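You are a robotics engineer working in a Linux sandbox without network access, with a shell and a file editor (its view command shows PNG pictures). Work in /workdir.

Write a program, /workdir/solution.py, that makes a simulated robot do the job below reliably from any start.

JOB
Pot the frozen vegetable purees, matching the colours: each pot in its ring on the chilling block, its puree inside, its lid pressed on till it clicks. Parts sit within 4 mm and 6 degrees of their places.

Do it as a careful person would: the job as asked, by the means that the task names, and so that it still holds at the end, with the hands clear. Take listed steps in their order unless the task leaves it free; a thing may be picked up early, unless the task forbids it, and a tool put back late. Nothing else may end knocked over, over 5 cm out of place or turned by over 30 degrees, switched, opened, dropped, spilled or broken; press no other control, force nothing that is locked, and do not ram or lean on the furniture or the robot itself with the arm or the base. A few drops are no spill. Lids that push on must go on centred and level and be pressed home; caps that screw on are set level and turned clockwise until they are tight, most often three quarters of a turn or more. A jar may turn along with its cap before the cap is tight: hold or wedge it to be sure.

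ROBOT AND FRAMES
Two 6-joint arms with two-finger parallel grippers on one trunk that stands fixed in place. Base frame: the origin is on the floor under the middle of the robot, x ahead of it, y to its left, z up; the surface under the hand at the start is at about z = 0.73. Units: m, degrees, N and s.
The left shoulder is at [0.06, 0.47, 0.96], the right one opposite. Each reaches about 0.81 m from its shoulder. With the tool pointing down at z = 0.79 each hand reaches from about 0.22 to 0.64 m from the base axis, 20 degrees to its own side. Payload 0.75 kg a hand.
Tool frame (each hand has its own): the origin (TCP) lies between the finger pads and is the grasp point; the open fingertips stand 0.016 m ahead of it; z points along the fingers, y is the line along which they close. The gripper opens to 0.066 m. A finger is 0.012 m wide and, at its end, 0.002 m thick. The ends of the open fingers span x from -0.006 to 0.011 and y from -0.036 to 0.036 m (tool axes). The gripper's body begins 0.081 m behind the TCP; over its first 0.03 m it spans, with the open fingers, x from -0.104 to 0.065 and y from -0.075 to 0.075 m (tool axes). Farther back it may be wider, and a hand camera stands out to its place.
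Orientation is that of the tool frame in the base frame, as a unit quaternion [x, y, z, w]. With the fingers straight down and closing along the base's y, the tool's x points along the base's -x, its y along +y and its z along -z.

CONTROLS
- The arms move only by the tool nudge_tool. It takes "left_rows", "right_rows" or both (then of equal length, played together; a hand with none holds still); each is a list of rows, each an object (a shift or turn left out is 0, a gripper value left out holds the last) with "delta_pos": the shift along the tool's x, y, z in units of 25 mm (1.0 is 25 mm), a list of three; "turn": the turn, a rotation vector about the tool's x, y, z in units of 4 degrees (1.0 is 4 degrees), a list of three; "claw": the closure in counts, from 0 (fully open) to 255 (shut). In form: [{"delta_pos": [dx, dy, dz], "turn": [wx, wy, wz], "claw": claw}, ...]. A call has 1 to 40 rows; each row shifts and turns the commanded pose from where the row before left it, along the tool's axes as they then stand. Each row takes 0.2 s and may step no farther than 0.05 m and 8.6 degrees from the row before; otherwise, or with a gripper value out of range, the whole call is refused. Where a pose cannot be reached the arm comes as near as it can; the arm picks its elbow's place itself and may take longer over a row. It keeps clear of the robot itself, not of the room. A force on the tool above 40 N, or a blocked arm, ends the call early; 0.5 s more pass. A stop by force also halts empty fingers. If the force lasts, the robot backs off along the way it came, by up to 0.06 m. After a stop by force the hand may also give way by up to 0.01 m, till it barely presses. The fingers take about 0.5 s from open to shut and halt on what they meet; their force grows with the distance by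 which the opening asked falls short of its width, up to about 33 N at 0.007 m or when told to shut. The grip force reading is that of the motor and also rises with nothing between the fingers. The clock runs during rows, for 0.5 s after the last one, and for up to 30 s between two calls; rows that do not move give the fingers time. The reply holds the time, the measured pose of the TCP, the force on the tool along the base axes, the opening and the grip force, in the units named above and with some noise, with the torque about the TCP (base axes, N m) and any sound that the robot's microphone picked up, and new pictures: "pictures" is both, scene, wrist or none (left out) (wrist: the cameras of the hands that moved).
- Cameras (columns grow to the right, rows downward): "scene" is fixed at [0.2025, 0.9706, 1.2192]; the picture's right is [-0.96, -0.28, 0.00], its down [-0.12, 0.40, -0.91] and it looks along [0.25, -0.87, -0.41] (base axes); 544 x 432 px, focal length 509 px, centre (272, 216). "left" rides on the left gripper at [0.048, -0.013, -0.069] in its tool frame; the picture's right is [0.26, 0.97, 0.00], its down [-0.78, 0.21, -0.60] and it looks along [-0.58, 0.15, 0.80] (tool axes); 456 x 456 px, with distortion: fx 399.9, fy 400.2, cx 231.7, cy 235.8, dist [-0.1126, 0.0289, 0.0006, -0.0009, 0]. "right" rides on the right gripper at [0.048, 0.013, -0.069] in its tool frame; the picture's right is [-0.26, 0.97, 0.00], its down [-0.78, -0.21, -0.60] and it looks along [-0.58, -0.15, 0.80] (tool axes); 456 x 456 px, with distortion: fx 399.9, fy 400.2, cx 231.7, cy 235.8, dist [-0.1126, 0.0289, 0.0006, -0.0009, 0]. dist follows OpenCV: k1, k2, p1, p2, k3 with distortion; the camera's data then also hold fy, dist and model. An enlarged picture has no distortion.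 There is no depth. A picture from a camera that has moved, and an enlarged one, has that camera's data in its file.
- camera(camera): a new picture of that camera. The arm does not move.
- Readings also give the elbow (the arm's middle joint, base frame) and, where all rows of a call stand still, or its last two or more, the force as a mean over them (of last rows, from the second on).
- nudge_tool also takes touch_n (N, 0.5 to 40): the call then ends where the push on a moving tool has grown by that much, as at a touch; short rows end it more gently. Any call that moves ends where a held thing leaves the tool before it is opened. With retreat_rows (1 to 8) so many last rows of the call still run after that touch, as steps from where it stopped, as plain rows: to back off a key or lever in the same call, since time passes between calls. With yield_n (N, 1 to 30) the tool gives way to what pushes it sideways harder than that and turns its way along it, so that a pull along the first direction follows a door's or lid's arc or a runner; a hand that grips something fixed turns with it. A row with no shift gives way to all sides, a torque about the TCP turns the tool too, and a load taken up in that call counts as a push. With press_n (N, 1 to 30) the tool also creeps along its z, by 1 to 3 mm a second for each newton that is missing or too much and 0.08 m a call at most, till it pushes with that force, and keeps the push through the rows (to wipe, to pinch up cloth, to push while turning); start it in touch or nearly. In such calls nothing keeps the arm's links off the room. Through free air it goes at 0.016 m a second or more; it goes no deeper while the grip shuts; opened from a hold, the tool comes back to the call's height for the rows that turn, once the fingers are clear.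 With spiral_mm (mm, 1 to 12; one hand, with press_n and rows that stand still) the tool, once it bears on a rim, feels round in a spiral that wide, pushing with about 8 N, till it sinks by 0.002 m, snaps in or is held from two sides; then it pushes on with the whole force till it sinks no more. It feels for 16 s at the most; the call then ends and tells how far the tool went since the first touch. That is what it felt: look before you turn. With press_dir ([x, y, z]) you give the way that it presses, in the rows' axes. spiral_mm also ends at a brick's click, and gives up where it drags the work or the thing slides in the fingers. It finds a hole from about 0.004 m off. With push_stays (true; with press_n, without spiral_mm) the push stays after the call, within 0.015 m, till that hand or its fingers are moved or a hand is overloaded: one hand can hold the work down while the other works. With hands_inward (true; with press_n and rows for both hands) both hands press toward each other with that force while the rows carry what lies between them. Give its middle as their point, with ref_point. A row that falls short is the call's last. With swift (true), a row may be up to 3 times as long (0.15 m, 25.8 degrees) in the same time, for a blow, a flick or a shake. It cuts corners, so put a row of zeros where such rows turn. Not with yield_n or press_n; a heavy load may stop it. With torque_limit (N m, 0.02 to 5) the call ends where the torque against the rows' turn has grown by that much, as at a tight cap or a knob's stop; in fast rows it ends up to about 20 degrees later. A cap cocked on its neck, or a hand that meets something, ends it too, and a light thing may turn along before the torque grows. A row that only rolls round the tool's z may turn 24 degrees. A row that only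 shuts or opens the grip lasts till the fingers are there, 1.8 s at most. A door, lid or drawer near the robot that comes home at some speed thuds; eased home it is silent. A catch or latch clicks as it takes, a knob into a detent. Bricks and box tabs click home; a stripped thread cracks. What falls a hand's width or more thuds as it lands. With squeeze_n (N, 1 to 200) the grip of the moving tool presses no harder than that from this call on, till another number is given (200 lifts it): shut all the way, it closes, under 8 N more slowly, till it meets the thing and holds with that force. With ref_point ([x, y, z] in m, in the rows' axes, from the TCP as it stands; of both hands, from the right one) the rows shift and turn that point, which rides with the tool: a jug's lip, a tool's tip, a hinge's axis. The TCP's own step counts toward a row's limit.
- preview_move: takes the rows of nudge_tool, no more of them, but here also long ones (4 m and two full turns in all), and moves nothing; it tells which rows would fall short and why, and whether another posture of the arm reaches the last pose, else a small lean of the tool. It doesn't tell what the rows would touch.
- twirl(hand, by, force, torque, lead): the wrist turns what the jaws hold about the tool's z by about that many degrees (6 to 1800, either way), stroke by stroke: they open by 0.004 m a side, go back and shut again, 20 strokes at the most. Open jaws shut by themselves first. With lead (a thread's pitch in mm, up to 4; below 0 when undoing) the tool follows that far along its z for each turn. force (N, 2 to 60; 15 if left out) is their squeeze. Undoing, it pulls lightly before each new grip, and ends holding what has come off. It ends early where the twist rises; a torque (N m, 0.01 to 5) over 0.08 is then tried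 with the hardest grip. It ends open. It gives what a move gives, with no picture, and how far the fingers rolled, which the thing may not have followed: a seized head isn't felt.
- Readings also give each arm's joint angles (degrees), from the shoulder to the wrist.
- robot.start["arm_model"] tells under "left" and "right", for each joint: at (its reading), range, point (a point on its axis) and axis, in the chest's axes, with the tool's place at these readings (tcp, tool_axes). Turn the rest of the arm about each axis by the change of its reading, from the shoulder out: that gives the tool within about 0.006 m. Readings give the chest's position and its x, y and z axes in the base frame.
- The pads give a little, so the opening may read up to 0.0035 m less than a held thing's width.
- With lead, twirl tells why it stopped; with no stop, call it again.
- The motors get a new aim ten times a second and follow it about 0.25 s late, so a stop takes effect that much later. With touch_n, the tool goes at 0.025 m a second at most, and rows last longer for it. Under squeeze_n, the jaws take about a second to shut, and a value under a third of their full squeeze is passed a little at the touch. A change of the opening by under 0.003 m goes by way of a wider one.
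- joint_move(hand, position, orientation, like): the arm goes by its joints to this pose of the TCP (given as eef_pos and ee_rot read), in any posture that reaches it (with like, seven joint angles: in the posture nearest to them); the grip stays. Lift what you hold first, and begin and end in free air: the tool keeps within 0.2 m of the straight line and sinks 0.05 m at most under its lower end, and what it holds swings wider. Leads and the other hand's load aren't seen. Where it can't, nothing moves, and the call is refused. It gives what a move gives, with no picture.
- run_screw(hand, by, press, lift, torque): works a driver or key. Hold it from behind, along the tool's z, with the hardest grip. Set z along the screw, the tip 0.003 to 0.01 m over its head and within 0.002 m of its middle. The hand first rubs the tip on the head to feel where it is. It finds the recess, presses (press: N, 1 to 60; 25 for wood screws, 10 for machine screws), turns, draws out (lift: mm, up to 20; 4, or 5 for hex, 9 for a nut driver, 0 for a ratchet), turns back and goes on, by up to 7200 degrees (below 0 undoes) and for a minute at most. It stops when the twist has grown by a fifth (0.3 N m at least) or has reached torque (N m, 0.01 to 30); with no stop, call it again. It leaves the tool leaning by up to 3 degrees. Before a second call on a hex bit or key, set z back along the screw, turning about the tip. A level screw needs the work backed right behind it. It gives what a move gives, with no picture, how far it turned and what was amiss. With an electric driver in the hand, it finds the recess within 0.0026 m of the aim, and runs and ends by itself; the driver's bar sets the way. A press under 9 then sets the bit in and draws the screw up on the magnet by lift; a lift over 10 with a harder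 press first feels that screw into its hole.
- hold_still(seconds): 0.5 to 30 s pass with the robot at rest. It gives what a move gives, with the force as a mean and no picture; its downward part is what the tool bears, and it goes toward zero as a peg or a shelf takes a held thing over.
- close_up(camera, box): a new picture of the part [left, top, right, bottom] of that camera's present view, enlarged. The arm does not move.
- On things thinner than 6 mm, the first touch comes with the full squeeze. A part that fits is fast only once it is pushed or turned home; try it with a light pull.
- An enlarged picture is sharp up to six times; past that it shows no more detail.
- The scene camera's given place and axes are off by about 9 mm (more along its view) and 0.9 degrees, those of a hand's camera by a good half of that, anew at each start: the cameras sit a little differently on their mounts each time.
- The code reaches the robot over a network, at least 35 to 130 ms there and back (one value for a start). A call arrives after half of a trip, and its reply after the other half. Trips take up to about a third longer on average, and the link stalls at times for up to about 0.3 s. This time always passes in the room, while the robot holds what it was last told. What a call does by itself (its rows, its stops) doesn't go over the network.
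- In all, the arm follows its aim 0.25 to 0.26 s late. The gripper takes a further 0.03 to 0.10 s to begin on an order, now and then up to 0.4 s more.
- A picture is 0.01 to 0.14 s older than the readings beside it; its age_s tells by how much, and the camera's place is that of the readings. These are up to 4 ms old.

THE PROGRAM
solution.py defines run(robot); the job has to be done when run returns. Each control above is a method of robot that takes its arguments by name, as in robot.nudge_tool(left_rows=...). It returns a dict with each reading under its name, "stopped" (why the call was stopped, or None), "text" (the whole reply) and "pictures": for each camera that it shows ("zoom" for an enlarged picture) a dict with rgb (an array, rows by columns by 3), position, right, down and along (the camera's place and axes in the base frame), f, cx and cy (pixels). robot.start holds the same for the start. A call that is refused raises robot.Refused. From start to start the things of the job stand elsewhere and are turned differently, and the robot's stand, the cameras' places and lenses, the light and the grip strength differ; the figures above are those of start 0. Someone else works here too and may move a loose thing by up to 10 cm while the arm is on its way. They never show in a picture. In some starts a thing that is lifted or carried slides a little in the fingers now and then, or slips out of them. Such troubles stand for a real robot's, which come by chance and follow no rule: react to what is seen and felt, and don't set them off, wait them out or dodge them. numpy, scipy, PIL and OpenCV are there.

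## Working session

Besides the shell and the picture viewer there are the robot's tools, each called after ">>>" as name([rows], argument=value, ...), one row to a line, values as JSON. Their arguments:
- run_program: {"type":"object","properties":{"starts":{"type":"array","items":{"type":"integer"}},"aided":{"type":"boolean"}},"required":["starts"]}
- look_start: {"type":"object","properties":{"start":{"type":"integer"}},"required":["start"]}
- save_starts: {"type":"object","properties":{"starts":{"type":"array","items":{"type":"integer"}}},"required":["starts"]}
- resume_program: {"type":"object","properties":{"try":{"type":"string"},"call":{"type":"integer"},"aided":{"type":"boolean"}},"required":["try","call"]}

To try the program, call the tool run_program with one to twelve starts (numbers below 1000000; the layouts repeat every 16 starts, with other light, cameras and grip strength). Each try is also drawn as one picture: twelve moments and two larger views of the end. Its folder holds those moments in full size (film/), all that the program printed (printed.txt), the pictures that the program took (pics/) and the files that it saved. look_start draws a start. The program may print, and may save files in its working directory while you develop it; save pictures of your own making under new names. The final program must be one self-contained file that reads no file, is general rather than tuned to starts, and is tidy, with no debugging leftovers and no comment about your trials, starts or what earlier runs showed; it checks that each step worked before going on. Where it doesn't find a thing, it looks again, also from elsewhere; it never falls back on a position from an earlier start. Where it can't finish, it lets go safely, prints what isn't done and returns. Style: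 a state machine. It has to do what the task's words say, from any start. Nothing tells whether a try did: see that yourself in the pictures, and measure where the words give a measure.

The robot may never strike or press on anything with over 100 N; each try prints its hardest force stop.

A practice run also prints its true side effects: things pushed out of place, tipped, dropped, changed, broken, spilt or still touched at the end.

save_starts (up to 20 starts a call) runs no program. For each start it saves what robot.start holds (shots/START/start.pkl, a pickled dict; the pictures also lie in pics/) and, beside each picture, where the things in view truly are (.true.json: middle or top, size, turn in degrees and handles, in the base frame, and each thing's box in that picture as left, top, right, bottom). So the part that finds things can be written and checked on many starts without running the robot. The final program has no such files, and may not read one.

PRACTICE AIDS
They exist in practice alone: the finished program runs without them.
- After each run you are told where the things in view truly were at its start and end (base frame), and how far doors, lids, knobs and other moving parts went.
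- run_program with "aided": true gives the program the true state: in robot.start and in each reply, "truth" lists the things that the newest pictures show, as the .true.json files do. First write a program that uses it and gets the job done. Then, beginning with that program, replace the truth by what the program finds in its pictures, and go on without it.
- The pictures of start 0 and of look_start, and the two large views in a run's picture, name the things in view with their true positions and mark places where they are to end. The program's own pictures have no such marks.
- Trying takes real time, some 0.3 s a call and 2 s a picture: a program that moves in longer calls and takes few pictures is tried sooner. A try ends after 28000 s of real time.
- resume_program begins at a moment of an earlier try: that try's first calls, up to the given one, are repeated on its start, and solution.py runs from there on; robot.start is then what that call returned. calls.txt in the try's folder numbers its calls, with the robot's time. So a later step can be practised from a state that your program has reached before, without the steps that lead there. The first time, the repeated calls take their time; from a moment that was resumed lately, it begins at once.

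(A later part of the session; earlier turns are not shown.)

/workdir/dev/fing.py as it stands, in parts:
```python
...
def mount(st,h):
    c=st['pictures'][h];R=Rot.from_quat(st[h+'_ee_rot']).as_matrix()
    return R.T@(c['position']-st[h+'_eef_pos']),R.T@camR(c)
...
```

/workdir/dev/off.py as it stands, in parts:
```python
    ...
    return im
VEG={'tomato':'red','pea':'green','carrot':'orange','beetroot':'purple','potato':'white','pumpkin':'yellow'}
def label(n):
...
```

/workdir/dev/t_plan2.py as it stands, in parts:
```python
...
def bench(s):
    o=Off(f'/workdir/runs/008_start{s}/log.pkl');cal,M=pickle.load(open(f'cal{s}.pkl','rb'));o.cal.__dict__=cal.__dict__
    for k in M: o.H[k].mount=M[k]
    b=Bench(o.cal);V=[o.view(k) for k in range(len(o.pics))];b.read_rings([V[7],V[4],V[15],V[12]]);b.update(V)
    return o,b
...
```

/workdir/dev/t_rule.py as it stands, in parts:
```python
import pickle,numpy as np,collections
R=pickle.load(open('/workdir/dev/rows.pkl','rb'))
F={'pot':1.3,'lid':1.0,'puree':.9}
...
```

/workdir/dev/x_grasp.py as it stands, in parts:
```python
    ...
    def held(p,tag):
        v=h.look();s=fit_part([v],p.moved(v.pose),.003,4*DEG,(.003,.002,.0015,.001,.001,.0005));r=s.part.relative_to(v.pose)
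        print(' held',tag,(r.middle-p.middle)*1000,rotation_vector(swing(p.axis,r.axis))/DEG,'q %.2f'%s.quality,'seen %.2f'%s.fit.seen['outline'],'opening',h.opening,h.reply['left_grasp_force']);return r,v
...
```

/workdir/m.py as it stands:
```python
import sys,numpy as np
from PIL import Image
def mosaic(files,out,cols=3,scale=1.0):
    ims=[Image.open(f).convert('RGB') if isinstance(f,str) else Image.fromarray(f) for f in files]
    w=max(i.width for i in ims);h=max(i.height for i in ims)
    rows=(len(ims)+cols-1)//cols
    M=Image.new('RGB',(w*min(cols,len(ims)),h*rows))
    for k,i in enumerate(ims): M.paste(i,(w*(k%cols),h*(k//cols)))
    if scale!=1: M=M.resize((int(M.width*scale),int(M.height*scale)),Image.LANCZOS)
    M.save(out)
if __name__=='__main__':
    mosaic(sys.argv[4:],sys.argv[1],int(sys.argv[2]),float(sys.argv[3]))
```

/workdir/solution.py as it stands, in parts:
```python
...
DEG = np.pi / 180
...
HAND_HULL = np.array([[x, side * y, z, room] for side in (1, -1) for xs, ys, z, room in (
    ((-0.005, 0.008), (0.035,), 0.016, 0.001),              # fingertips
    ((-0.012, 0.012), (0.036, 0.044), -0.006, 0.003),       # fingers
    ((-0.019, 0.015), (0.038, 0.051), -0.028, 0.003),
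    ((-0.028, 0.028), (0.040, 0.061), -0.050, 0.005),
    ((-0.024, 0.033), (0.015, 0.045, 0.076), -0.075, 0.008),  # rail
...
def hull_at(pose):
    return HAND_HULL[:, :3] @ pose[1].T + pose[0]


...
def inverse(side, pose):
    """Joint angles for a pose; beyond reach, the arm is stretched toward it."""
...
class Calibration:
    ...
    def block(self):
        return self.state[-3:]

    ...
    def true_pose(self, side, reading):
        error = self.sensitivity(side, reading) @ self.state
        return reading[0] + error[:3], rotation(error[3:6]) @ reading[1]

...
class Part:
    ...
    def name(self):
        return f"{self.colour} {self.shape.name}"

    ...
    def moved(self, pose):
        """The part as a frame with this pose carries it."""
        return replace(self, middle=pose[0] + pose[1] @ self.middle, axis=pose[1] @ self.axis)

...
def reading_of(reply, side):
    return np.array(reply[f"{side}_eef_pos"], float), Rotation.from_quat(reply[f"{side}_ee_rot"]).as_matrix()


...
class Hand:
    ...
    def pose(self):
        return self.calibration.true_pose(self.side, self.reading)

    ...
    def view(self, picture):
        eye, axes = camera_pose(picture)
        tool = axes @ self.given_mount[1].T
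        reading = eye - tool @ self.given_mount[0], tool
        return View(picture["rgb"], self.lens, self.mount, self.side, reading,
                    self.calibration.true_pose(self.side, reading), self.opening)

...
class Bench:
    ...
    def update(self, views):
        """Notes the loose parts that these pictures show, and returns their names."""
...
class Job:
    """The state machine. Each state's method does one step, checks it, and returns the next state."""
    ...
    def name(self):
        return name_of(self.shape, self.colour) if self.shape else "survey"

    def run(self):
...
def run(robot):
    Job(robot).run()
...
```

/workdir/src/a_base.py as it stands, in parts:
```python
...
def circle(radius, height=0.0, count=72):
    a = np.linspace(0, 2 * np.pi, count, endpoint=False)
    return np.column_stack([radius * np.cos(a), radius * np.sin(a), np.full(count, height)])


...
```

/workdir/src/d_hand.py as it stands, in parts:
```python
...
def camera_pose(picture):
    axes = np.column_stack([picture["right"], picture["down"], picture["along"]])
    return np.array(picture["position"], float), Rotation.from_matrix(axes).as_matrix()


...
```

```bash
cd /workdir && tail -13 runs/011_start4/notes.txt | cut -c1-200; tail -3 runs/011_start4/printed.txt; grep -n "lined\|lower\|!!!" runs/011_start4/notes.txt | sed -n 1,45p | cut -c1-150; python3 - <<'E'
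import pickle
L=pickle.load(open('/workdir/runs/011_start4/log.pkl','rb'))
for i in (417,418,419):
    m,k,r=L[i];print(m,list(r.keys()))
    for t in r.get('truth',[])[:3]: print('   ',t)
E
ls -la runs/011_start4 | head -20; df -h /workdir | tail -1
```

```text
[745] hold [-2.1 -0.3  1.4] 0.33 0.92
[747] hold [ 0.223  0.405 -0.833] 0.23 0.68
[748] lined [ 0.069 -0.044 -0.28 ] [  52.9   60.4   48.5  -13.4   31.3 -163.2]
[749] lower [0.7 1.7 1.7] [1.2, 0.8, 2.8]
[750] lower [0.1 0.9 2.2] [-2.9, -5.0, 3.9]
[754] confirm yellow lid [-1.7 -0.6  1.6] 0.03 0.92
[758] press 14 [ 1.5  1.4 -2.9] [-2.4, -1.7, 15.4] snap
[761] confirm red lid [ 0.   1.1 -3.6] 0.09 0.92
[761] confirm purple lid [ 0.441 -0.921  0.982] 0.03 0.82
[763] confirm white lid [-1.  -1.6 -0.5] 0.12 0.91
[763] confirm yellow lid [-3.3 -2.9  0.8] 6.37 0.86
[765] confirm yellow lid [-2.6 -1.1  0.6] 0.10 0.80
[766] !!! Not done: green lid, orange lid
[741] yellow lid, set_down: it does not go down all the way
[766] Not done: green lid, orange lid
real 939 s, cpu 124 s
8:[59] lined [ 0.7 -0.4 -1.1] [-38.6  44.7  80.2 -29.7  60.8 -68.8]
9:[60] lower [ 1.7 -1.6  2.3] [-4.3, 3.2, 4.1]
16:[79] lined [0.676 0.849 0.573] [ 33.7  52.4  61.2  11.4  41.6 152. ]
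17:[80] lower [-0.077 -0.465 -0.761] [-0.6, 0.0, 1.3]
18:[81] lower [0.8 0.8 1.9] [-7.6, -3.0, 3.9]
25:[100] !!! green pot, set_down: the part does not show between the fingers
28:[109] lined [ 0.1 -0.2 -1.3] [-44.6  62.1  48.5  15.7  28.4 161.1]
29:[110] lower [-1.2  1.  -5.7] [-0.4, 0.8, 3.5]
30:[111] lower [-0.2 -1.1 -0.6] [-2.5, -0.2, 5.2]
38:[130] lined [0.816 0.481 0.084] [ -34.    59.    48.5  -12.5   45.9 -151.7]
39:[131] lower [ 2.2 -0.7  6.7] [-10.0, 7.0, 6.3]
40:[131] !!! orange pot, set_down: it does not go down all the way
43:[138] lined [-0.1 -1.  -0. ] [ -34.    58.4   50.1  -13.7   44.1 -151. ]
44:[139] lower [-0.548 -0.    -0.457] [0.6, -1.0, 1.4]
45:[140] lower [ 0.1 -0.4  1. ] [-7.7, 6.0, 2.6]
53:[158] lined [-0.42  -0.795 -0.24 ] [ -49.2   61.7   46.8  -17.1   35.  -151.7]
54:[159] lower [-0.409 -0.008 -0.335] [-0.2, -0.8, 2.5]
55:[160] lower [-0.2 -0.9  2.2] [-8.8, 7.8, 1.9]
63:[179] lined [ 0.626 -0.654  0.028] [ -40.7   56.8   52.9  -25.7   50.  -125.7]
64:[180] lower [ 1.2 -2.5  5.5] [-3.6, 3.8, 4.8]
65:[180] !!! white pot, set_down: it does not go down all the way
68:[187] lined [ 0.2  1.  -1.1] [ -40.6   56.8   53.2  -25.9   50.1 -125.3]
69:[188] lower [ 0.698 -0.252  0.252] [-6.8, 6.7, 2.2]
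70:[189] lower [-0.699  0.693  0.356] [1.5, -0.8, 1.8]
78:[208] lined [ 0.907 -0.383 -0.13 ] [ -35.4   47.7   69.8  -22.9   45.3 -125.8]
79:[209] lower [ 0.1 -0.9  1.4] [0.7, -0.5, 2.4]
80:[210] lower [ 0.3 -1.5  0.7] [-0.8, 1.1, 3.7]
88:[228] lined [ 1.2 -0.3  0.2] [-44.3  41.7  87.6 -31.6  57.8 -64.7]
89:[229] lower [ 1.9 -0.9  1.3] [-2.8, 3.2, 1.7]
96:[249] lined [-0.311  0.275 -0.847] [ 33.8  50.6  60.4  10.3  44.4 153.2]
97:[250] lower [-1.6 -0.8 -2.4] [-2.9, -1.5, 1.9]
98:[251] lower [-0.289  0.018 -0.093] [1.1, 0.9, 2.2]
105:[269] !!! green puree, set_down: the part does not show between the fingers
108:[276] lined [ 0.842  0.466 -0.049] [ 39.1  61.4  42.2  10.1  43.4 157.9]
109:[277] lower [ 0.285 -0.139 -0.542] [1.7, 1.2, 1.4]
110:[278] lower [0.8 0.  1.8] [0.7, 0.4, 1.8]
118:[297] lined [-0.406 -0.168 -0.438] [ 45.1  31.6 110.1  43.2  33.5  78.6]
119:[298] lower [ 0.385  0.119 -0.569] [-4.3, -3.3, 1.0]
126:[318] lined [ 0.499 -0.279  0.69 ] [ -33.9   56.9   47.8  -12.5   48.4 -152.4]
127:[319] lower [ 0.5 -1.  -0.3] [2.2, -0.4, 0.9]
128:[320] lower [ 0.6 -1.1  2.1] [0.8, -0.8, 1.7]
136:[342] lined [ 0.105  0.626 -0.088] [ 36.2  41.2  79.2  22.9  40.4 124.8]
137:[343] lower [2.1 0.6 0.2] [-5.7, -3.7, 1.9]
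138:[344] lower [ 2.9 -0.5  1.5] [0.3, 0.4, 5.2]
140:[349] !!! white puree, approach: the arm fell short
camera ['stopped', 'text', 'taken', 'truth', 'pictures']
    {'name': 'chilling block', 'centre': [0.546, -0.009, 0.74], 'size': [0.25, 0.17, 0.02], 'yaw': -96.0, 'tilt': 0, 'foot_top_z': [0.73, 0.75]}
    {'name': 'orange freezer pot', 'centre': [0.598, 0.068, 0.758], 'size': [0.051, 0.051, 0.044], 'yaw': -167.0, 'tilt': 0, 'foot_top_z': [0.736, 0.78]}
    {'name': 'frozen carrot puree', 'centre': [0.599, 0.066, 0.755], 'size': [0.039, 0.039, 0.031], 'yaw': 161.0, 'tilt': 0, 'foot_top_z': [0.74, 0.771]}
nudge_tool ['stopped', 'text', 'time', 'left_eef_pos', 'left_ee_rot', 'left_force', 'left_wrist_torque', 'left_opening', 'left_grasp_force', 'left_joint angles', 'left_elbow', 'right_eef_pos', 'right_ee_rot', 'right_force', 'right_wrist_torque', 'right_opening', 'right_grasp_force', 'right_joint angles', 'right_elbow', "right joints allow a turn about the tool's z of", 'chest position', 'chest axes', 'truth', 'pictures']
    {'name': 'chilling block', 'centre': [0.546, -0.009, 0.74], 'size': [0.25, 0.17, 0.02], 'yaw': -96.0, 'tilt': 0, 'foot_top_z': [0.73, 0.75]}
    {'name': 'orange freezer pot', 'centre': [0.598, 0.068, 0.758], 'size': [0.051, 0.051, 0.044], 'yaw': -167.0, 'tilt': 0, 'foot_top_z': [0.736, 0.78]}
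    {'name': 'frozen carrot puree', 'centre': [0.599, 0.066, 0.755], 'size': [0.039, 0.039, 0.031], 'yaw': 161.0, 'tilt': 0, 'foot_top_z': [0.74, 0.771]}
nudge_tool ['stopped', 'text', 'time', 'left_eef_pos', 'left_ee_rot', 'left_force', 'left_wrist_torque', 'left_opening', 'left_grasp_force', 'left_joint angles', 'left_elbow', 'right_eef_pos', 'right_ee_rot', 'right_force', 'right_wrist_torque', 'right_opening', 'right_grasp_force', 'right_joint angles', 'right_elbow', "right joints allow a turn about the tool's z of", 'chest position', 'chest axes', 'truth', 'pictures']
    {'name': 'chilling block', 'centre': [0.546, -0.009, 0.74], 'size': [0.25, 0.17, 0.02], 'yaw': -96.0, 'tilt': 0, 'foot_top_z': [0.73, 0.75]}
    {'name': 'orange freezer pot', 'centre': [0.598, 0.068, 0.758], 'size': [0.051, 0.051, 0.044], 'yaw': -167.0, 'tilt': 0, 'foot_top_z': [0.736, 0.78]}
    {'name': 'frozen carrot puree', 'centre': [0.599, 0.066, 0.755], 'size': [0.039, 0.039, 0.031], 'yaw': 161.0, 'tilt': 0, 'foot_top_z': [0.74, 0.771]}
total 137968
drwxr-xr-x  4 agent agent      4096 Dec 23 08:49 .
drwxr-xr-x 21 agent agent      4096 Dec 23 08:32 ..
-rw-r--r--  1 agent agent     16833 Jan  1  1970 calls.txt
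drwxr-xr-x  2 agent agent      4096 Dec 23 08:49 film
-rw-r--r--  1 agent agent   1115862 Jan  1  1970 film.png
-rw-r--r--  1 agent agent 140008973 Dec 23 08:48 log.pkl
-rw-r--r--  1 agent agent     15630 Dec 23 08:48 notes.txt
drwxr-xr-x  2 agent agent     20480 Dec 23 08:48 pics
-rw-r--r--  1 agent agent      2222 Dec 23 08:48 printed.txt
-rw-r--r--  1 agent agent     76922 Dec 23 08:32 solution.py
/dev/vda        252G  2.0G   80G   3% /
```

View /workdir/start0/pics/000_scene.png

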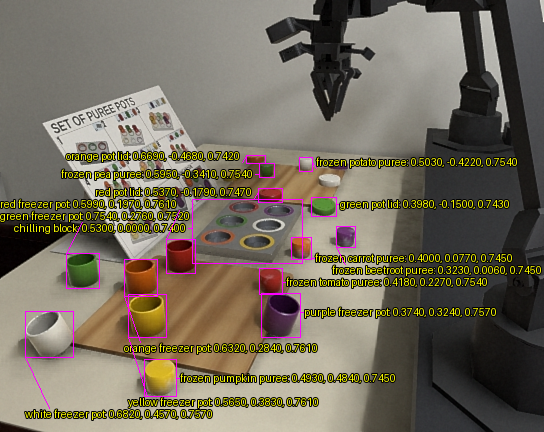

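```bash
cd /workdir && ls shots runs; cat dev/m.py; cat > dev/t_wall.py <<'E'
from off import *
ims=[]
for k in range(16):
    S=pickle.load(open(f'/workdir/shots/{k}/start.pkl','rb'));p=S['pictures']['scene']
    im=np.ascontiguousarray(np.asarray(p['rgb'],np.uint8));eye,ax=camera_pose(p)
    for y,c in((-.63,(255,0,0)),):
        P=np.array([[x,y,.73] for x in np.arange(0.1,.92,.02)]);q=(P-eye)@ax;px=q[:,:2]/q[:,2:]*p['f']+[p['cx'],p['cy']]
        for a in px.round().astype(int): cv2.circle(im,tuple(map(int,a)),1,c,-1)
    ims.append(cv2.resize(im,None,fx=.7,fy=.7,interpolation=cv2.INTER_AREA))
cv2.imwrite('/workdir/v/wall.png',np.vstack([np.hstack(ims[i*4:i*4+4]) for i in range(4)])[:,:,::-1])
E
cd dev && python3 t_wall.py
```

```text
runs:
002_start1
003_start0
004_start0
005_start2
005_start4
005_start8
006_start0
007_start0
008_start1
008_start2
008_start3
008_start4
008_start5
008_start6
008_start7
008_start8
009_start8
010_start8
011_start4

shots:
0
1
10
11
12
13
14
15
2
3
4
5
6
7
8
9cat: dev/m.py: No such file or directory
```

View /workdir/v/wall.png

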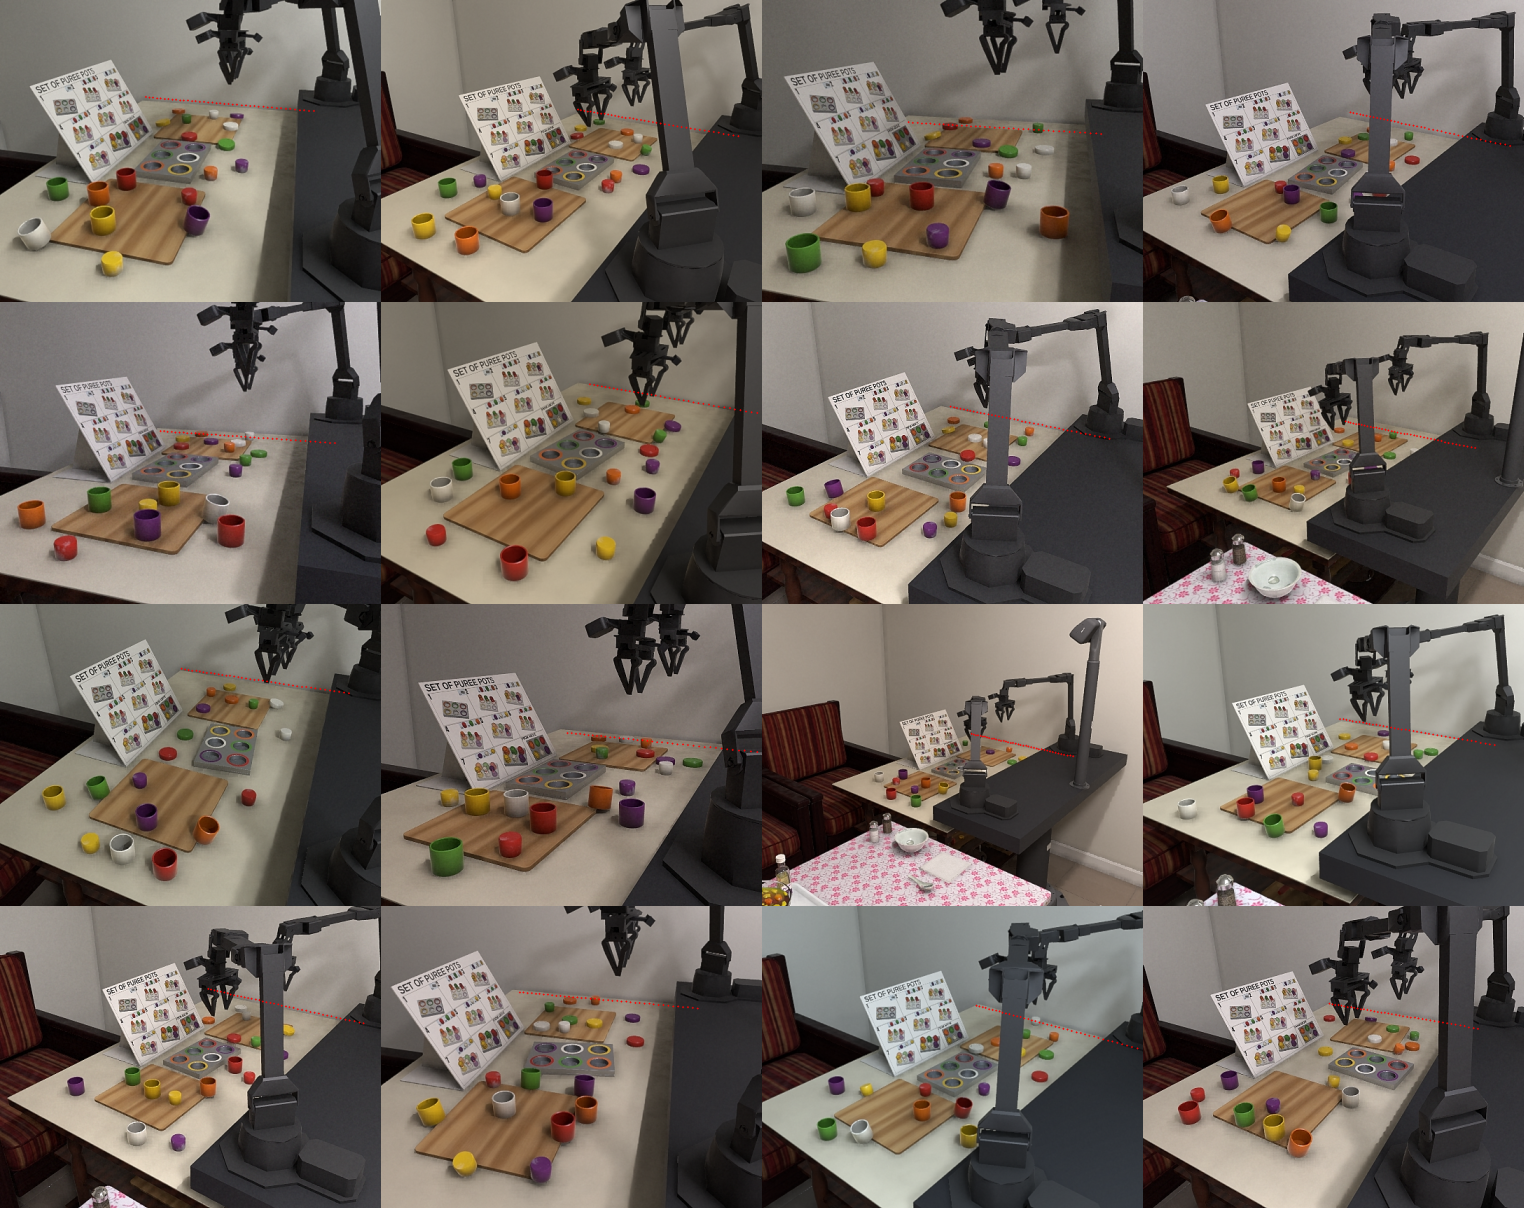

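```bash
cd /workdir && cat m.py | head -20; cp runs/011_start4/solution.py dev/sol011.py; cat > dev/replay.py <<'E'
"""replays a try's replies into the Job of the current (or a given) source"""
import pickle,sys,importlib.util,builtins,numpy as np
sys.path.insert(0,'/workdir/dev');sys.path.insert(0,'/workdir')
np.set_printoptions(precision=2,suppress=True,linewidth=200)
class End(BaseException): pass
class Replay:
    class Refused(Exception): pass
    def __init__(s,log,stop=None): s.log=log;s.start=log[0][2];s.i=0;s.stop=stop
    def __getattr__(s,name):
        def g(**k):
            if s.i+1>=len(s.log) or s.i==s.stop: raise End('end at %d'%s.i)
            m,kk,r=s.log[s.i+1]
            if m!=name: raise End('call %d is %s, not %s'%(s.i+1,m,name))
            s.i+=1
            if isinstance(r,str): raise s.Refused(r)
            return r
        return g
    def truth(s,back=0): return {t['name']:t for t in s.log[s.i-back][2].get('truth',[])}
def load(path):
    spec=importlib.util.spec_from_file_location('sol',path);m=importlib.util.module_from_spec(spec);sys.modules['sol']=m;spec.loader.exec_module(m);return m
def replay(run,hook=None,src=None,stop=None):
    log=pickle.load(open(f'/workdir/runs/{run}/log.pkl','rb'));m=load(src or f'/workdir/runs/{run}/solution.py')
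    r=Replay(log,stop);job=m.Job(r);m.note=(lambda *a:hook(m,job,r,*a)) if hook else (lambda *a:None)
    try: job.run()
    except End as e: print(e)
    return m,job,r
VEG={'red':'tomato','green':'pea','orange':'carrot','purple':'beetroot','white':'potato','yellow':'pumpkin'}
def tname(name):
    c,k=name.split();return {'pot':f'{c} freezer pot','lid':f'{c} pot lid','puree':f'frozen {VEG[c]} puree'}[k]
E
cat > dev/t_aim.py <<'E'
from replay import *
def hook(m,job,r,*a):
    if a[0]=='lined' and job.move.to_seat:
        i=max(k for k in range(r.i+1) if r.log[k][0]=='camera');T={t['name']:t for t in r.log[i][2]['truth']}
        h=job.hand;v=h.view(r.log[i][2]['pictures'][h.side]);held=job.held.moved(v.pose)
        goal=job.bench.goal(job.shape,job.colour,.78);t=T.get(tname(job.name))
        pot=T.get(tname(job.colour+' pot')) if job.shape is not m.POT else None
        if pot is None and job.shape is not m.POT: pot=ALL[tname(job.colour+' pot')]
        b=T['chilling block']
        e1=(held.middle-t['centre'])*1000
        if pot: e2=(goal.middle-pot['centre'])[:2]*1000
        else: e2=np.r_[0,0.]
        print(r.i,job.name,h.side,'held err',e1,'tilt est %.1f true %s'%(held.tilt/m.DEG,t['tilt']),'goal err',e2,'aim err',e1[:2]-e2,'lined',a[1][:2], 'blk',(job.calibration.block[:2]-b['centre'][:2])*1000)
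    if a[0]=='lower': print('      lower',a[1])
    if a[0]=='confirm' and 'pot' in a[1]:
        t=r.truth().get(tname(a[1]));g=job.bench.goal(m.POT,job.colour,.736);print('      pot true-goal',(t['centre']-g.middle)*1000,'est-goal',a[2])
    ALL.update(r.truth())
    if r.log[r.i][2].get('stopped') and False: pass
ALL={}
m,job,r=replay('011_start4',hook)
for i in (349,353,609,613,617,621):
    rep=r.log[i][2];pose=job.calibration.true_pose('right',m.reading_of(rep,'right'));H=m.hull_at(pose);k=H[:,1].argmin()
    print(i,pose[0],'hull min y',H[k],m.HAND_HULL[k],'q',m.inverse('right',m.reading_of(rep,'right'))/m.DEG,rep['right_force'],rep['right_elbow'],'cam',pose[0]+pose[1]@job.hands[1].mount[0],'wrist',pose[0]-.2*pose[1][:,2])
E
cd dev && time python3 t_aim.py
```

```text
import sys,numpy as np
from PIL import Image
def mosaic(files,out,cols=3,scale=1.0):
    ims=[Image.open(f).convert('RGB') if isinstance(f,str) else Image.fromarray(f) for f in files]
    w=max(i.width for i in ims);h=max(i.height for i in ims)
    rows=(len(ims)+cols-1)//cols
    M=Image.new('RGB',(w*min(cols,len(ims)),h*rows))
    for k,i in enumerate(ims): M.paste(i,(w*(k%cols),h*(k//cols)))
    if scale!=1: M=M.resize((int(M.width*scale),int(M.height*scale)),Image.LANCZOS)
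    M.save(out)
if __name__=='__main__':
    mosaic(sys.argv[4:],sys.argv[1],int(sys.argv[2]),float(sys.argv[3]))
      lower [ 1.68 -1.56  2.28]
79 red pot right held err [ 1.2  -3.03  1.88] tilt est 0.3 true 0 goal err [0. 0.] aim err [ 1.2  -3.03] lined [0.68 0.85] blk [ 1.87 -2.52]
      lower [-0.08 -0.46 -0.76]
      lower [0.84 0.8  1.86]
      pot true-goal [-0.15  4.11  0.  ] est-goal [0.86 0.79 1.27]
green pot, set_down: the part does not show between the fingers
109 green pot left held err [ 0.8  -1.7   0.57] tilt est 1.2 true 1 goal err [0. 0.] aim err [ 0.8 -1.7] lined [ 0.12 -0.16] blk [ 0.86 -1.6 ]
      lower [-1.16  0.98 -5.73]
      lower [-0.18 -1.1  -0.57]
      pot true-goal [0.24 1.17 0.  ] est-goal [ 1.12 -0.77  1.34]
130 orange pot left held err [ 2.06 -1.99  1.7 ] tilt est 0.3 true 0 goal err [0. 0.] aim err [ 2.06 -1.99] lined [0.82 0.48] blk [ 1.08 -1.83]
      lower [ 2.19 -0.68  6.7 ]
orange pot, set_down: it does not go down all the way
138 orange pot left held err [ 1.26 -2.2   1.68] tilt est 0.2 true 0 goal err [0. 0.] aim err [ 1.26 -2.2 ] lined [-0.08 -1.02] blk [ 1.1  -1.77]
      lower [-0.55 -0.   -0.46]
      lower [ 0.05 -0.42  1.05]
      pot true-goal [-0.4   1.76  0.  ] est-goal [ 1.23 -0.42  1.37]
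158 purple pot left held err [ 0.54 -1.74  1.64] tilt est 0.4 true 1 goal err [0. 0.] aim err [ 0.54 -1.74] lined [-0.42 -0.8 ] blk [ 1.48 -1.99]
      lower [-0.41 -0.01 -0.34]
      lower [-0.23 -0.91  2.24]
      pot true-goal [0.54 1.01 0.  ] est-goal [ 1.11 -0.77  1.78]
179 white pot left held err [ 1.11 -1.68  1.53] tilt est 0.1 true 0 goal err [0. 0.] aim err [ 1.11 -1.68] lined [ 0.63 -0.65] blk [ 1.53 -2.16]
      lower [ 1.16 -2.47  5.48]
white pot, set_down: it does not go down all the way
187 white pot left held err [ 0.87 -2.43  1.36] tilt est 0.3 true 1 goal err [0. 0.] aim err [ 0.87 -2.43] lined [0.17 1.04] blk [ 1.38 -2.19]
      lower [ 0.7  -0.25  0.25]
      lower [-0.7   0.69  0.36]
      pot true-goal [-0.55  2.61  0.  ] est-goal [0.07 0.55 1.17]
208 yellow pot left held err [ 2.24 -1.87  1.78] tilt est 0.3 true 0 goal err [0. 0.] aim err [ 2.24 -1.87] lined [ 0.91 -0.38] blk [ 1.38 -2.34]
      lower [ 0.14 -0.87  1.45]
      lower [ 0.26 -1.48  0.74]
      pot true-goal [-0.94  0.84  0.  ] est-goal [ 1.15 -1.02  1.46]
      lower [ 1.89 -0.9   1.31]
249 red puree right held err [ 1.26 -3.34  0.23] tilt est 0.5 true 0 goal err [ 1.15 -3.3 ] aim err [ 0.11 -0.04] lined [-0.31  0.28] blk [ 1.67 -2.6 ]
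      lower [-1.57 -0.76 -2.37]
      lower [-0.29  0.02 -0.09]
green puree, set_down: the part does not show between the fingers
276 green puree right held err [ 1.57 -4.04  0.24] tilt est 0.3 true 1 goal err [ 1.5  -3.67] aim err [ 0.07 -0.37] lined [0.84 0.47] blk [ 1.53 -3.22]
      lower [ 0.29 -0.14 -0.54]
      lower [0.79 0.04 1.76]
      lower [ 0.39  0.12 -0.57]
318 orange puree left held err [ 2.05 -2.71  0.86] tilt est 0.6 true 1 goal err [ 1.67 -2.97] aim err [0.38 0.26] lined [ 0.5  -0.28] blk [ 1.43 -2.65]
      lower [ 0.47 -1.03 -0.33]
      lower [ 0.61 -1.13  2.09]
342 purple puree right held err [ 2.16 -3.01  0.04] tilt est 0.1 true 0 goal err [ 1.12 -2.55] aim err [ 1.04 -0.47] lined [0.11 0.63] blk [ 1.93 -2.63]
      lower [2.1  0.63 0.25]
      lower [ 2.87 -0.45  1.5 ]
white puree, approach: the arm fell short
white puree, approach: the arm fell short
371 white puree right held err [ 0.38 -2.39 -4.1 ] tilt est 0.8 true 1 goal err [ 1.27 -2.51] aim err [-0.89  0.12] lined [0.23 0.81] blk [ 2.04 -2.73]
      lower [-0.3  -2.73 -2.51]
      lower [2.98 0.01 2.81]
395 yellow puree left held err [ 2.95 -2.1   0.16] tilt est 0.1 true 0 goal err [ 2.45 -2.37] aim err [0.51 0.27] lined [0.69 0.87] blk [ 1.87 -2.86]
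      lower [1.2  0.19 1.27]
      lower [ 0.17 -0.54  2.03]
418 red lid right held err [ 1.07 -3.07  1.63] tilt est 0.1 true 0 goal err [ 1.08 -4.06] aim err [-0.01  0.99] lined [ 0.75 -0.34] blk [ 1.87 -2.78]
      lower [1.07 3.43 7.57]
red lid, set_down: it does not go down all the way
427 red lid right held err [ 0.97 -3.4   1.43] tilt est 0.2 true 0 goal err [ 2.08 -4.06] aim err [-1.1   0.66] lined [-0.5  -0.55] blk [ 1.87 -2.78]
      lower [3.86 2.44 8.42]
red lid, set_down: it does not go down all the way
435 red lid right held err [ 0.85 -3.11  1.91] tilt est 0.6 true 4 goal err [ 1.08 -4.06] aim err [-0.23  0.95] lined [0.92 0.2 ] blk [ 1.87 -2.78]
      lower [ 0.67  0.03 -0.89]
      lower [0.55 1.24 1.85]
462 green lid right held err [ 0.98 -3.85  1.32] tilt est 0.5 true 1 goal err [ 1.28 -2.68] aim err [-0.3  -1.16] lined [0.16 1.13] blk [ 1.5  -2.93]
      lower [1.69 0.16 6.09]
green lid, set_down: it does not go down all the way
472 green lid right held err [ 0.97 -3.77 -0.72] tilt est 0.2 true 6 goal err [ 3.26 -3.68] aim err [-2.28 -0.09] lined [ 0.62 -0.73] blk [ 1.48 -2.94]
      lower [2.56 1.95 7.96]
green lid, set_down: it does not go down all the way
480 green lid right held err [ 1.24 -3.82  0.09] tilt est 0.6 true 5 goal err [ 2.22 -4.66] aim err [-0.99  0.84] lined [-0.23  0.79] blk [ 1.44 -2.92]
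      lower [-1.49 -0.8   0.36]
      lower [-0.37  0.26  2.79]
green lid, verify: it does not sit in its place
green lid, search: it is nowhere to be seen
green lid, search: it is nowhere to be seen
orange lid, approach: stopped in row 26 (right hand): the arm was blocked (hand on something outside); the commanded pose is now the measured one
orange lid, approach: stopped in row 6 (right hand): the arm was blocked (hand on something outside); the commanded pose is now the measured one
orange lid, approach: stopped in row 6 (right hand): the arm was blocked (hand on something outside); the commanded pose is now the measured one
orange lid, approach: stopped in row 6 (right hand): the arm was blocked (hand on something outside); the commanded pose is now the measured one
orange lid, approach: stopped in row 6 (right hand): the arm was blocked (hand on something outside); the commanded pose is now the measured one
orange lid, approach: stopped in row 6 (right hand): the arm was blocked; the commanded pose is now the measured one
orange lid, approach: stopped in row 6 (right hand): the arm was blocked (hand on something outside); the commanded pose is now the measured one
orange lid, approach: stopped in row 6 (right hand): the arm was blocked (hand on something outside); the commanded pose is now the measured oneTraceback (most recent call last):
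  File "/workdir/dev/t_aim.py", line 20, in <module>
    m,job,r=replay('011_start4',hook)
            ~~~~~~^^^^^^^^^^^^^^^^^^^
  File "/workdir/dev/replay.py", line 24, in replay
    try: job.run()
         ~~~~~~~^^
  File "/workdir/runs/011_start4/solution.py", line 1313, in run
    state = getattr(self, state.name.lower())()
  File "/workdir/runs/011_start4/solution.py", line 1495, in set_down
    note("lined", hand.miss(pose_at(entry_z + 0.005), self.held.foot) * 1000, hand.joints / DEG)
    ~~~~^^^^^^^^^^^^^^^^^^^^^^^^^^^^^^^^^^^^^^^^^^^^^^^^^^^^^^^^^^^^^^^^^^^^^^^^^^^^^^^^^^^^^^^^
  File "/workdir/dev/replay.py", line 23, in <lambda>
    r=Replay(log,stop);job=m.Job(r);m.note=(lambda *a:hook(m,job,r,*a)) if hook else (lambda *a:None)
                                                      ~~~~^^^^^^^^^^^^
  File "/workdir/dev/t_aim.py", line 10, in hook
    e1=(held.middle-t['centre'])*1000
                    ~^^^^^^^^^^
TypeError: 'NoneType' object is not subscriptable

real	1m35.318s
user	1m36.076s
sys	0m0.737s
```

```bash
cd /workdir && for d in runs/008_* runs/005_*; do echo $d $(stat -c %y $d/solution.py | cut -c12-19) $(stat -c %y $d/log.pkl | cut -c12-19) $(tail -1 $d/printed.txt); done; cat dev/dyn.py; python3 dev/dyn.py runs/011_start4/log.pkl right 414 437 2>&1 | cut -c1-220; python3 - <<'E'
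import sys;sys.path.insert(0,'/workdir/dev')
from off import *
L=pickle.load(open('/workdir/runs/011_start4/log.pkl','rb'))
for i in (349,353,609,613,617,621):
    rep=L[i][2];pose=reading_of(rep,'right');H=hull_at(pose);k=H[:,1].argmin()
    print(i,pose[0].round(3),'hull min y',H[k].round(3).tolist(),HAND_HULL[k].tolist(),'q',inverse('right',pose)/DEG,rep['right_force'],rep['right_elbow'],'wrist',pose[0]-.2*pose[1][:,2])
print(L[349][2]['text'][:600])
E
```

```text
runs/008_start1 06:44:05 06:44:47 real 41 s, cpu 1 s
runs/008_start2 06:44:33 06:45:14 real 41 s, cpu 1 s
runs/008_start3 06:44:03 06:44:46 real 42 s, cpu 1 s
runs/008_start4 06:44:32 06:45:14 real 41 s, cpu 1 s
runs/008_start5 06:44:04 06:44:47 real 42 s, cpu 1 s
runs/008_start6 06:44:06 06:44:48 real 41 s, cpu 1 s
runs/008_start7 06:44:32 06:45:12 real 40 s, cpu 1 s
runs/008_start8 06:44:35 06:45:16 real 39 s, cpu 2 s
runs/005_start2 06:21:49 06:22:58
runs/005_start4 06:21:52 06:22:52
runs/005_start8 06:21:48 06:22:59
import pickle,sys
sys.path.insert(0,'/workdir/dev')
from lib import *
np.set_printoptions(precision=2,suppress=True,linewidth=220)
def trace(path,side):
    log=pickle.load(open(path,'rb'));cmd=None;out=[]
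    for i,(m,k,r) in enumerate(log):
        if m=='start': cmd=reading_of(r,side)
        elif m=='joint_move' and k['hand']==side:
            cmd=np.array(k['position']),Rotation.from_quat(k['orientation']).as_matrix()
            out.append((i,[inverse(side,cmd)],inverse(side,reading_of(r,side)),r))
        elif m=='nudge_tool' and side+'_rows' in k:
            qs=[]
            for row in k[side+'_rows']:
                cmd=cmd[0]+cmd[1]@np.array(row.get('delta_pos',[0,0,0]))*.025, cmd[1]@rotation(np.array(row.get('turn',[0,0,0]))*4*DEG)
                qs.append(inverse(side,cmd))
            out.append((i,qs,inverse(side,reading_of(r,side)),r))
    return out
if __name__=='__main__':
    T=trace(sys.argv[1],sys.argv[2]);prev=None
    for i,qs,q,r in T[int(sys.argv[3]):int(sys.argv[4])]:
        if prev is not None:
            print('%3d n=%2d t=%6.1f'%(i,len(qs),r['time']),'dcmd',(qs[-1]-prev[0])/DEG,'dq',(q-prev[1])/DEG,'lag',(q-qs[-1])/DEG)
        prev=qs[-1],q
349 [ 0.39 -0.51  0.87] hull min y [0.31, -0.657, 0.882] [-0.114, 0.022, -0.122, 0.01] q [-30.47   7.78 133.47  57.97  51.52  50.67] [11.8, 12.1, -0.1] [0.146, -0.5209, 1.2491] wrist [ 0.31 -0.62  1.02]
353 [ 0.38 -0.51  0.87] hull min y [0.303, -0.658, 0.883] [-0.114, 0.022, -0.122, 0.01] q [-31.17   7.11 133.98  57.97  51.63  52.15] [3.6, 18.0, 11.3] [0.1429, -0.52, 1.25] wrist [ 0.3  -0.62  1.02]
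609 [ 0.62 -0.49  0.88] hull min y [0.606, -0.653, 0.893] [-0.114, 0.022, -0.122, 0.01] q [-15.27  46.88  61.72  42.36  77.08  72.5 ] [7.7, -2.3, -1.1] [0.311, -0.5388, 1.121] wrist [ 0.59 -0.61  1.03]
613 [ 0.62 -0.49  0.88] hull min y [0.601, -0.653, 0.892] [-0.114, 0.022, -0.122, 0.01] q [-15.52  46.42  62.55  43.76  75.98  74.16] [-4.6, 2.3, -0.3] [0.3091, -0.5388, 1.1231] wrist [ 0.58 -0.62  1.03]
617 [ 0.62 -0.49  0.88] hull min y [0.602, -0.653, 0.89] [-0.114, 0.022, -0.122, 0.01] q [-15.53  47.01  61.94  43.54  76.79  74.18] [-2.8, 1.3, -0.6] [0.3111, -0.54, 1.12] wrist [ 0.58 -0.62  1.02]
621 [ 0.62 -0.49  0.88] hull min y [0.602, -0.653, 0.89] [-0.114, 0.022, -0.122, 0.01] q [-15.45  47.02  61.83  43.33  76.61  74.38] [-1.6, 1.8, 0.0] [0.311, -0.54, 1.12] wrist [ 0.58 -0.62  1.02]
time: 671.3
left_eef_pos: [0.3764, 0.5775, 1.0597]
left_ee_rot: [0.912, 0.295, 0.263, -0.112]
left_force: [-0.1, 0.4, -0.3]
left_wrist_torque: [0.0, -0.03, 0.03]
left_opening: 0.0661
left_grasp_force: 0.0
left_joint angles: [-8.7, -22.9, 0.0, 119.1, -20.5, 56.5, -145.6]
left_elbow: [-0.001, 0.4611, 1.2601]
right_eef_pos: [0.3866, -0.5083, 0.8662]
right_ee_rot: [0.825, 0.438, 0.321, -0.156]
right_force: [11.8, 12.1, -0.1]
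right_wrist_torque: [-0.47, 0.28, -0.03]
right_opening: 0.0661
right_grasp_force: 0.1
right_joint angles: [-30.4, 7.9, 0.0, 133.4, 58.0, 51.5, 50.7]
right_elbow: [0.146, -0.52
```

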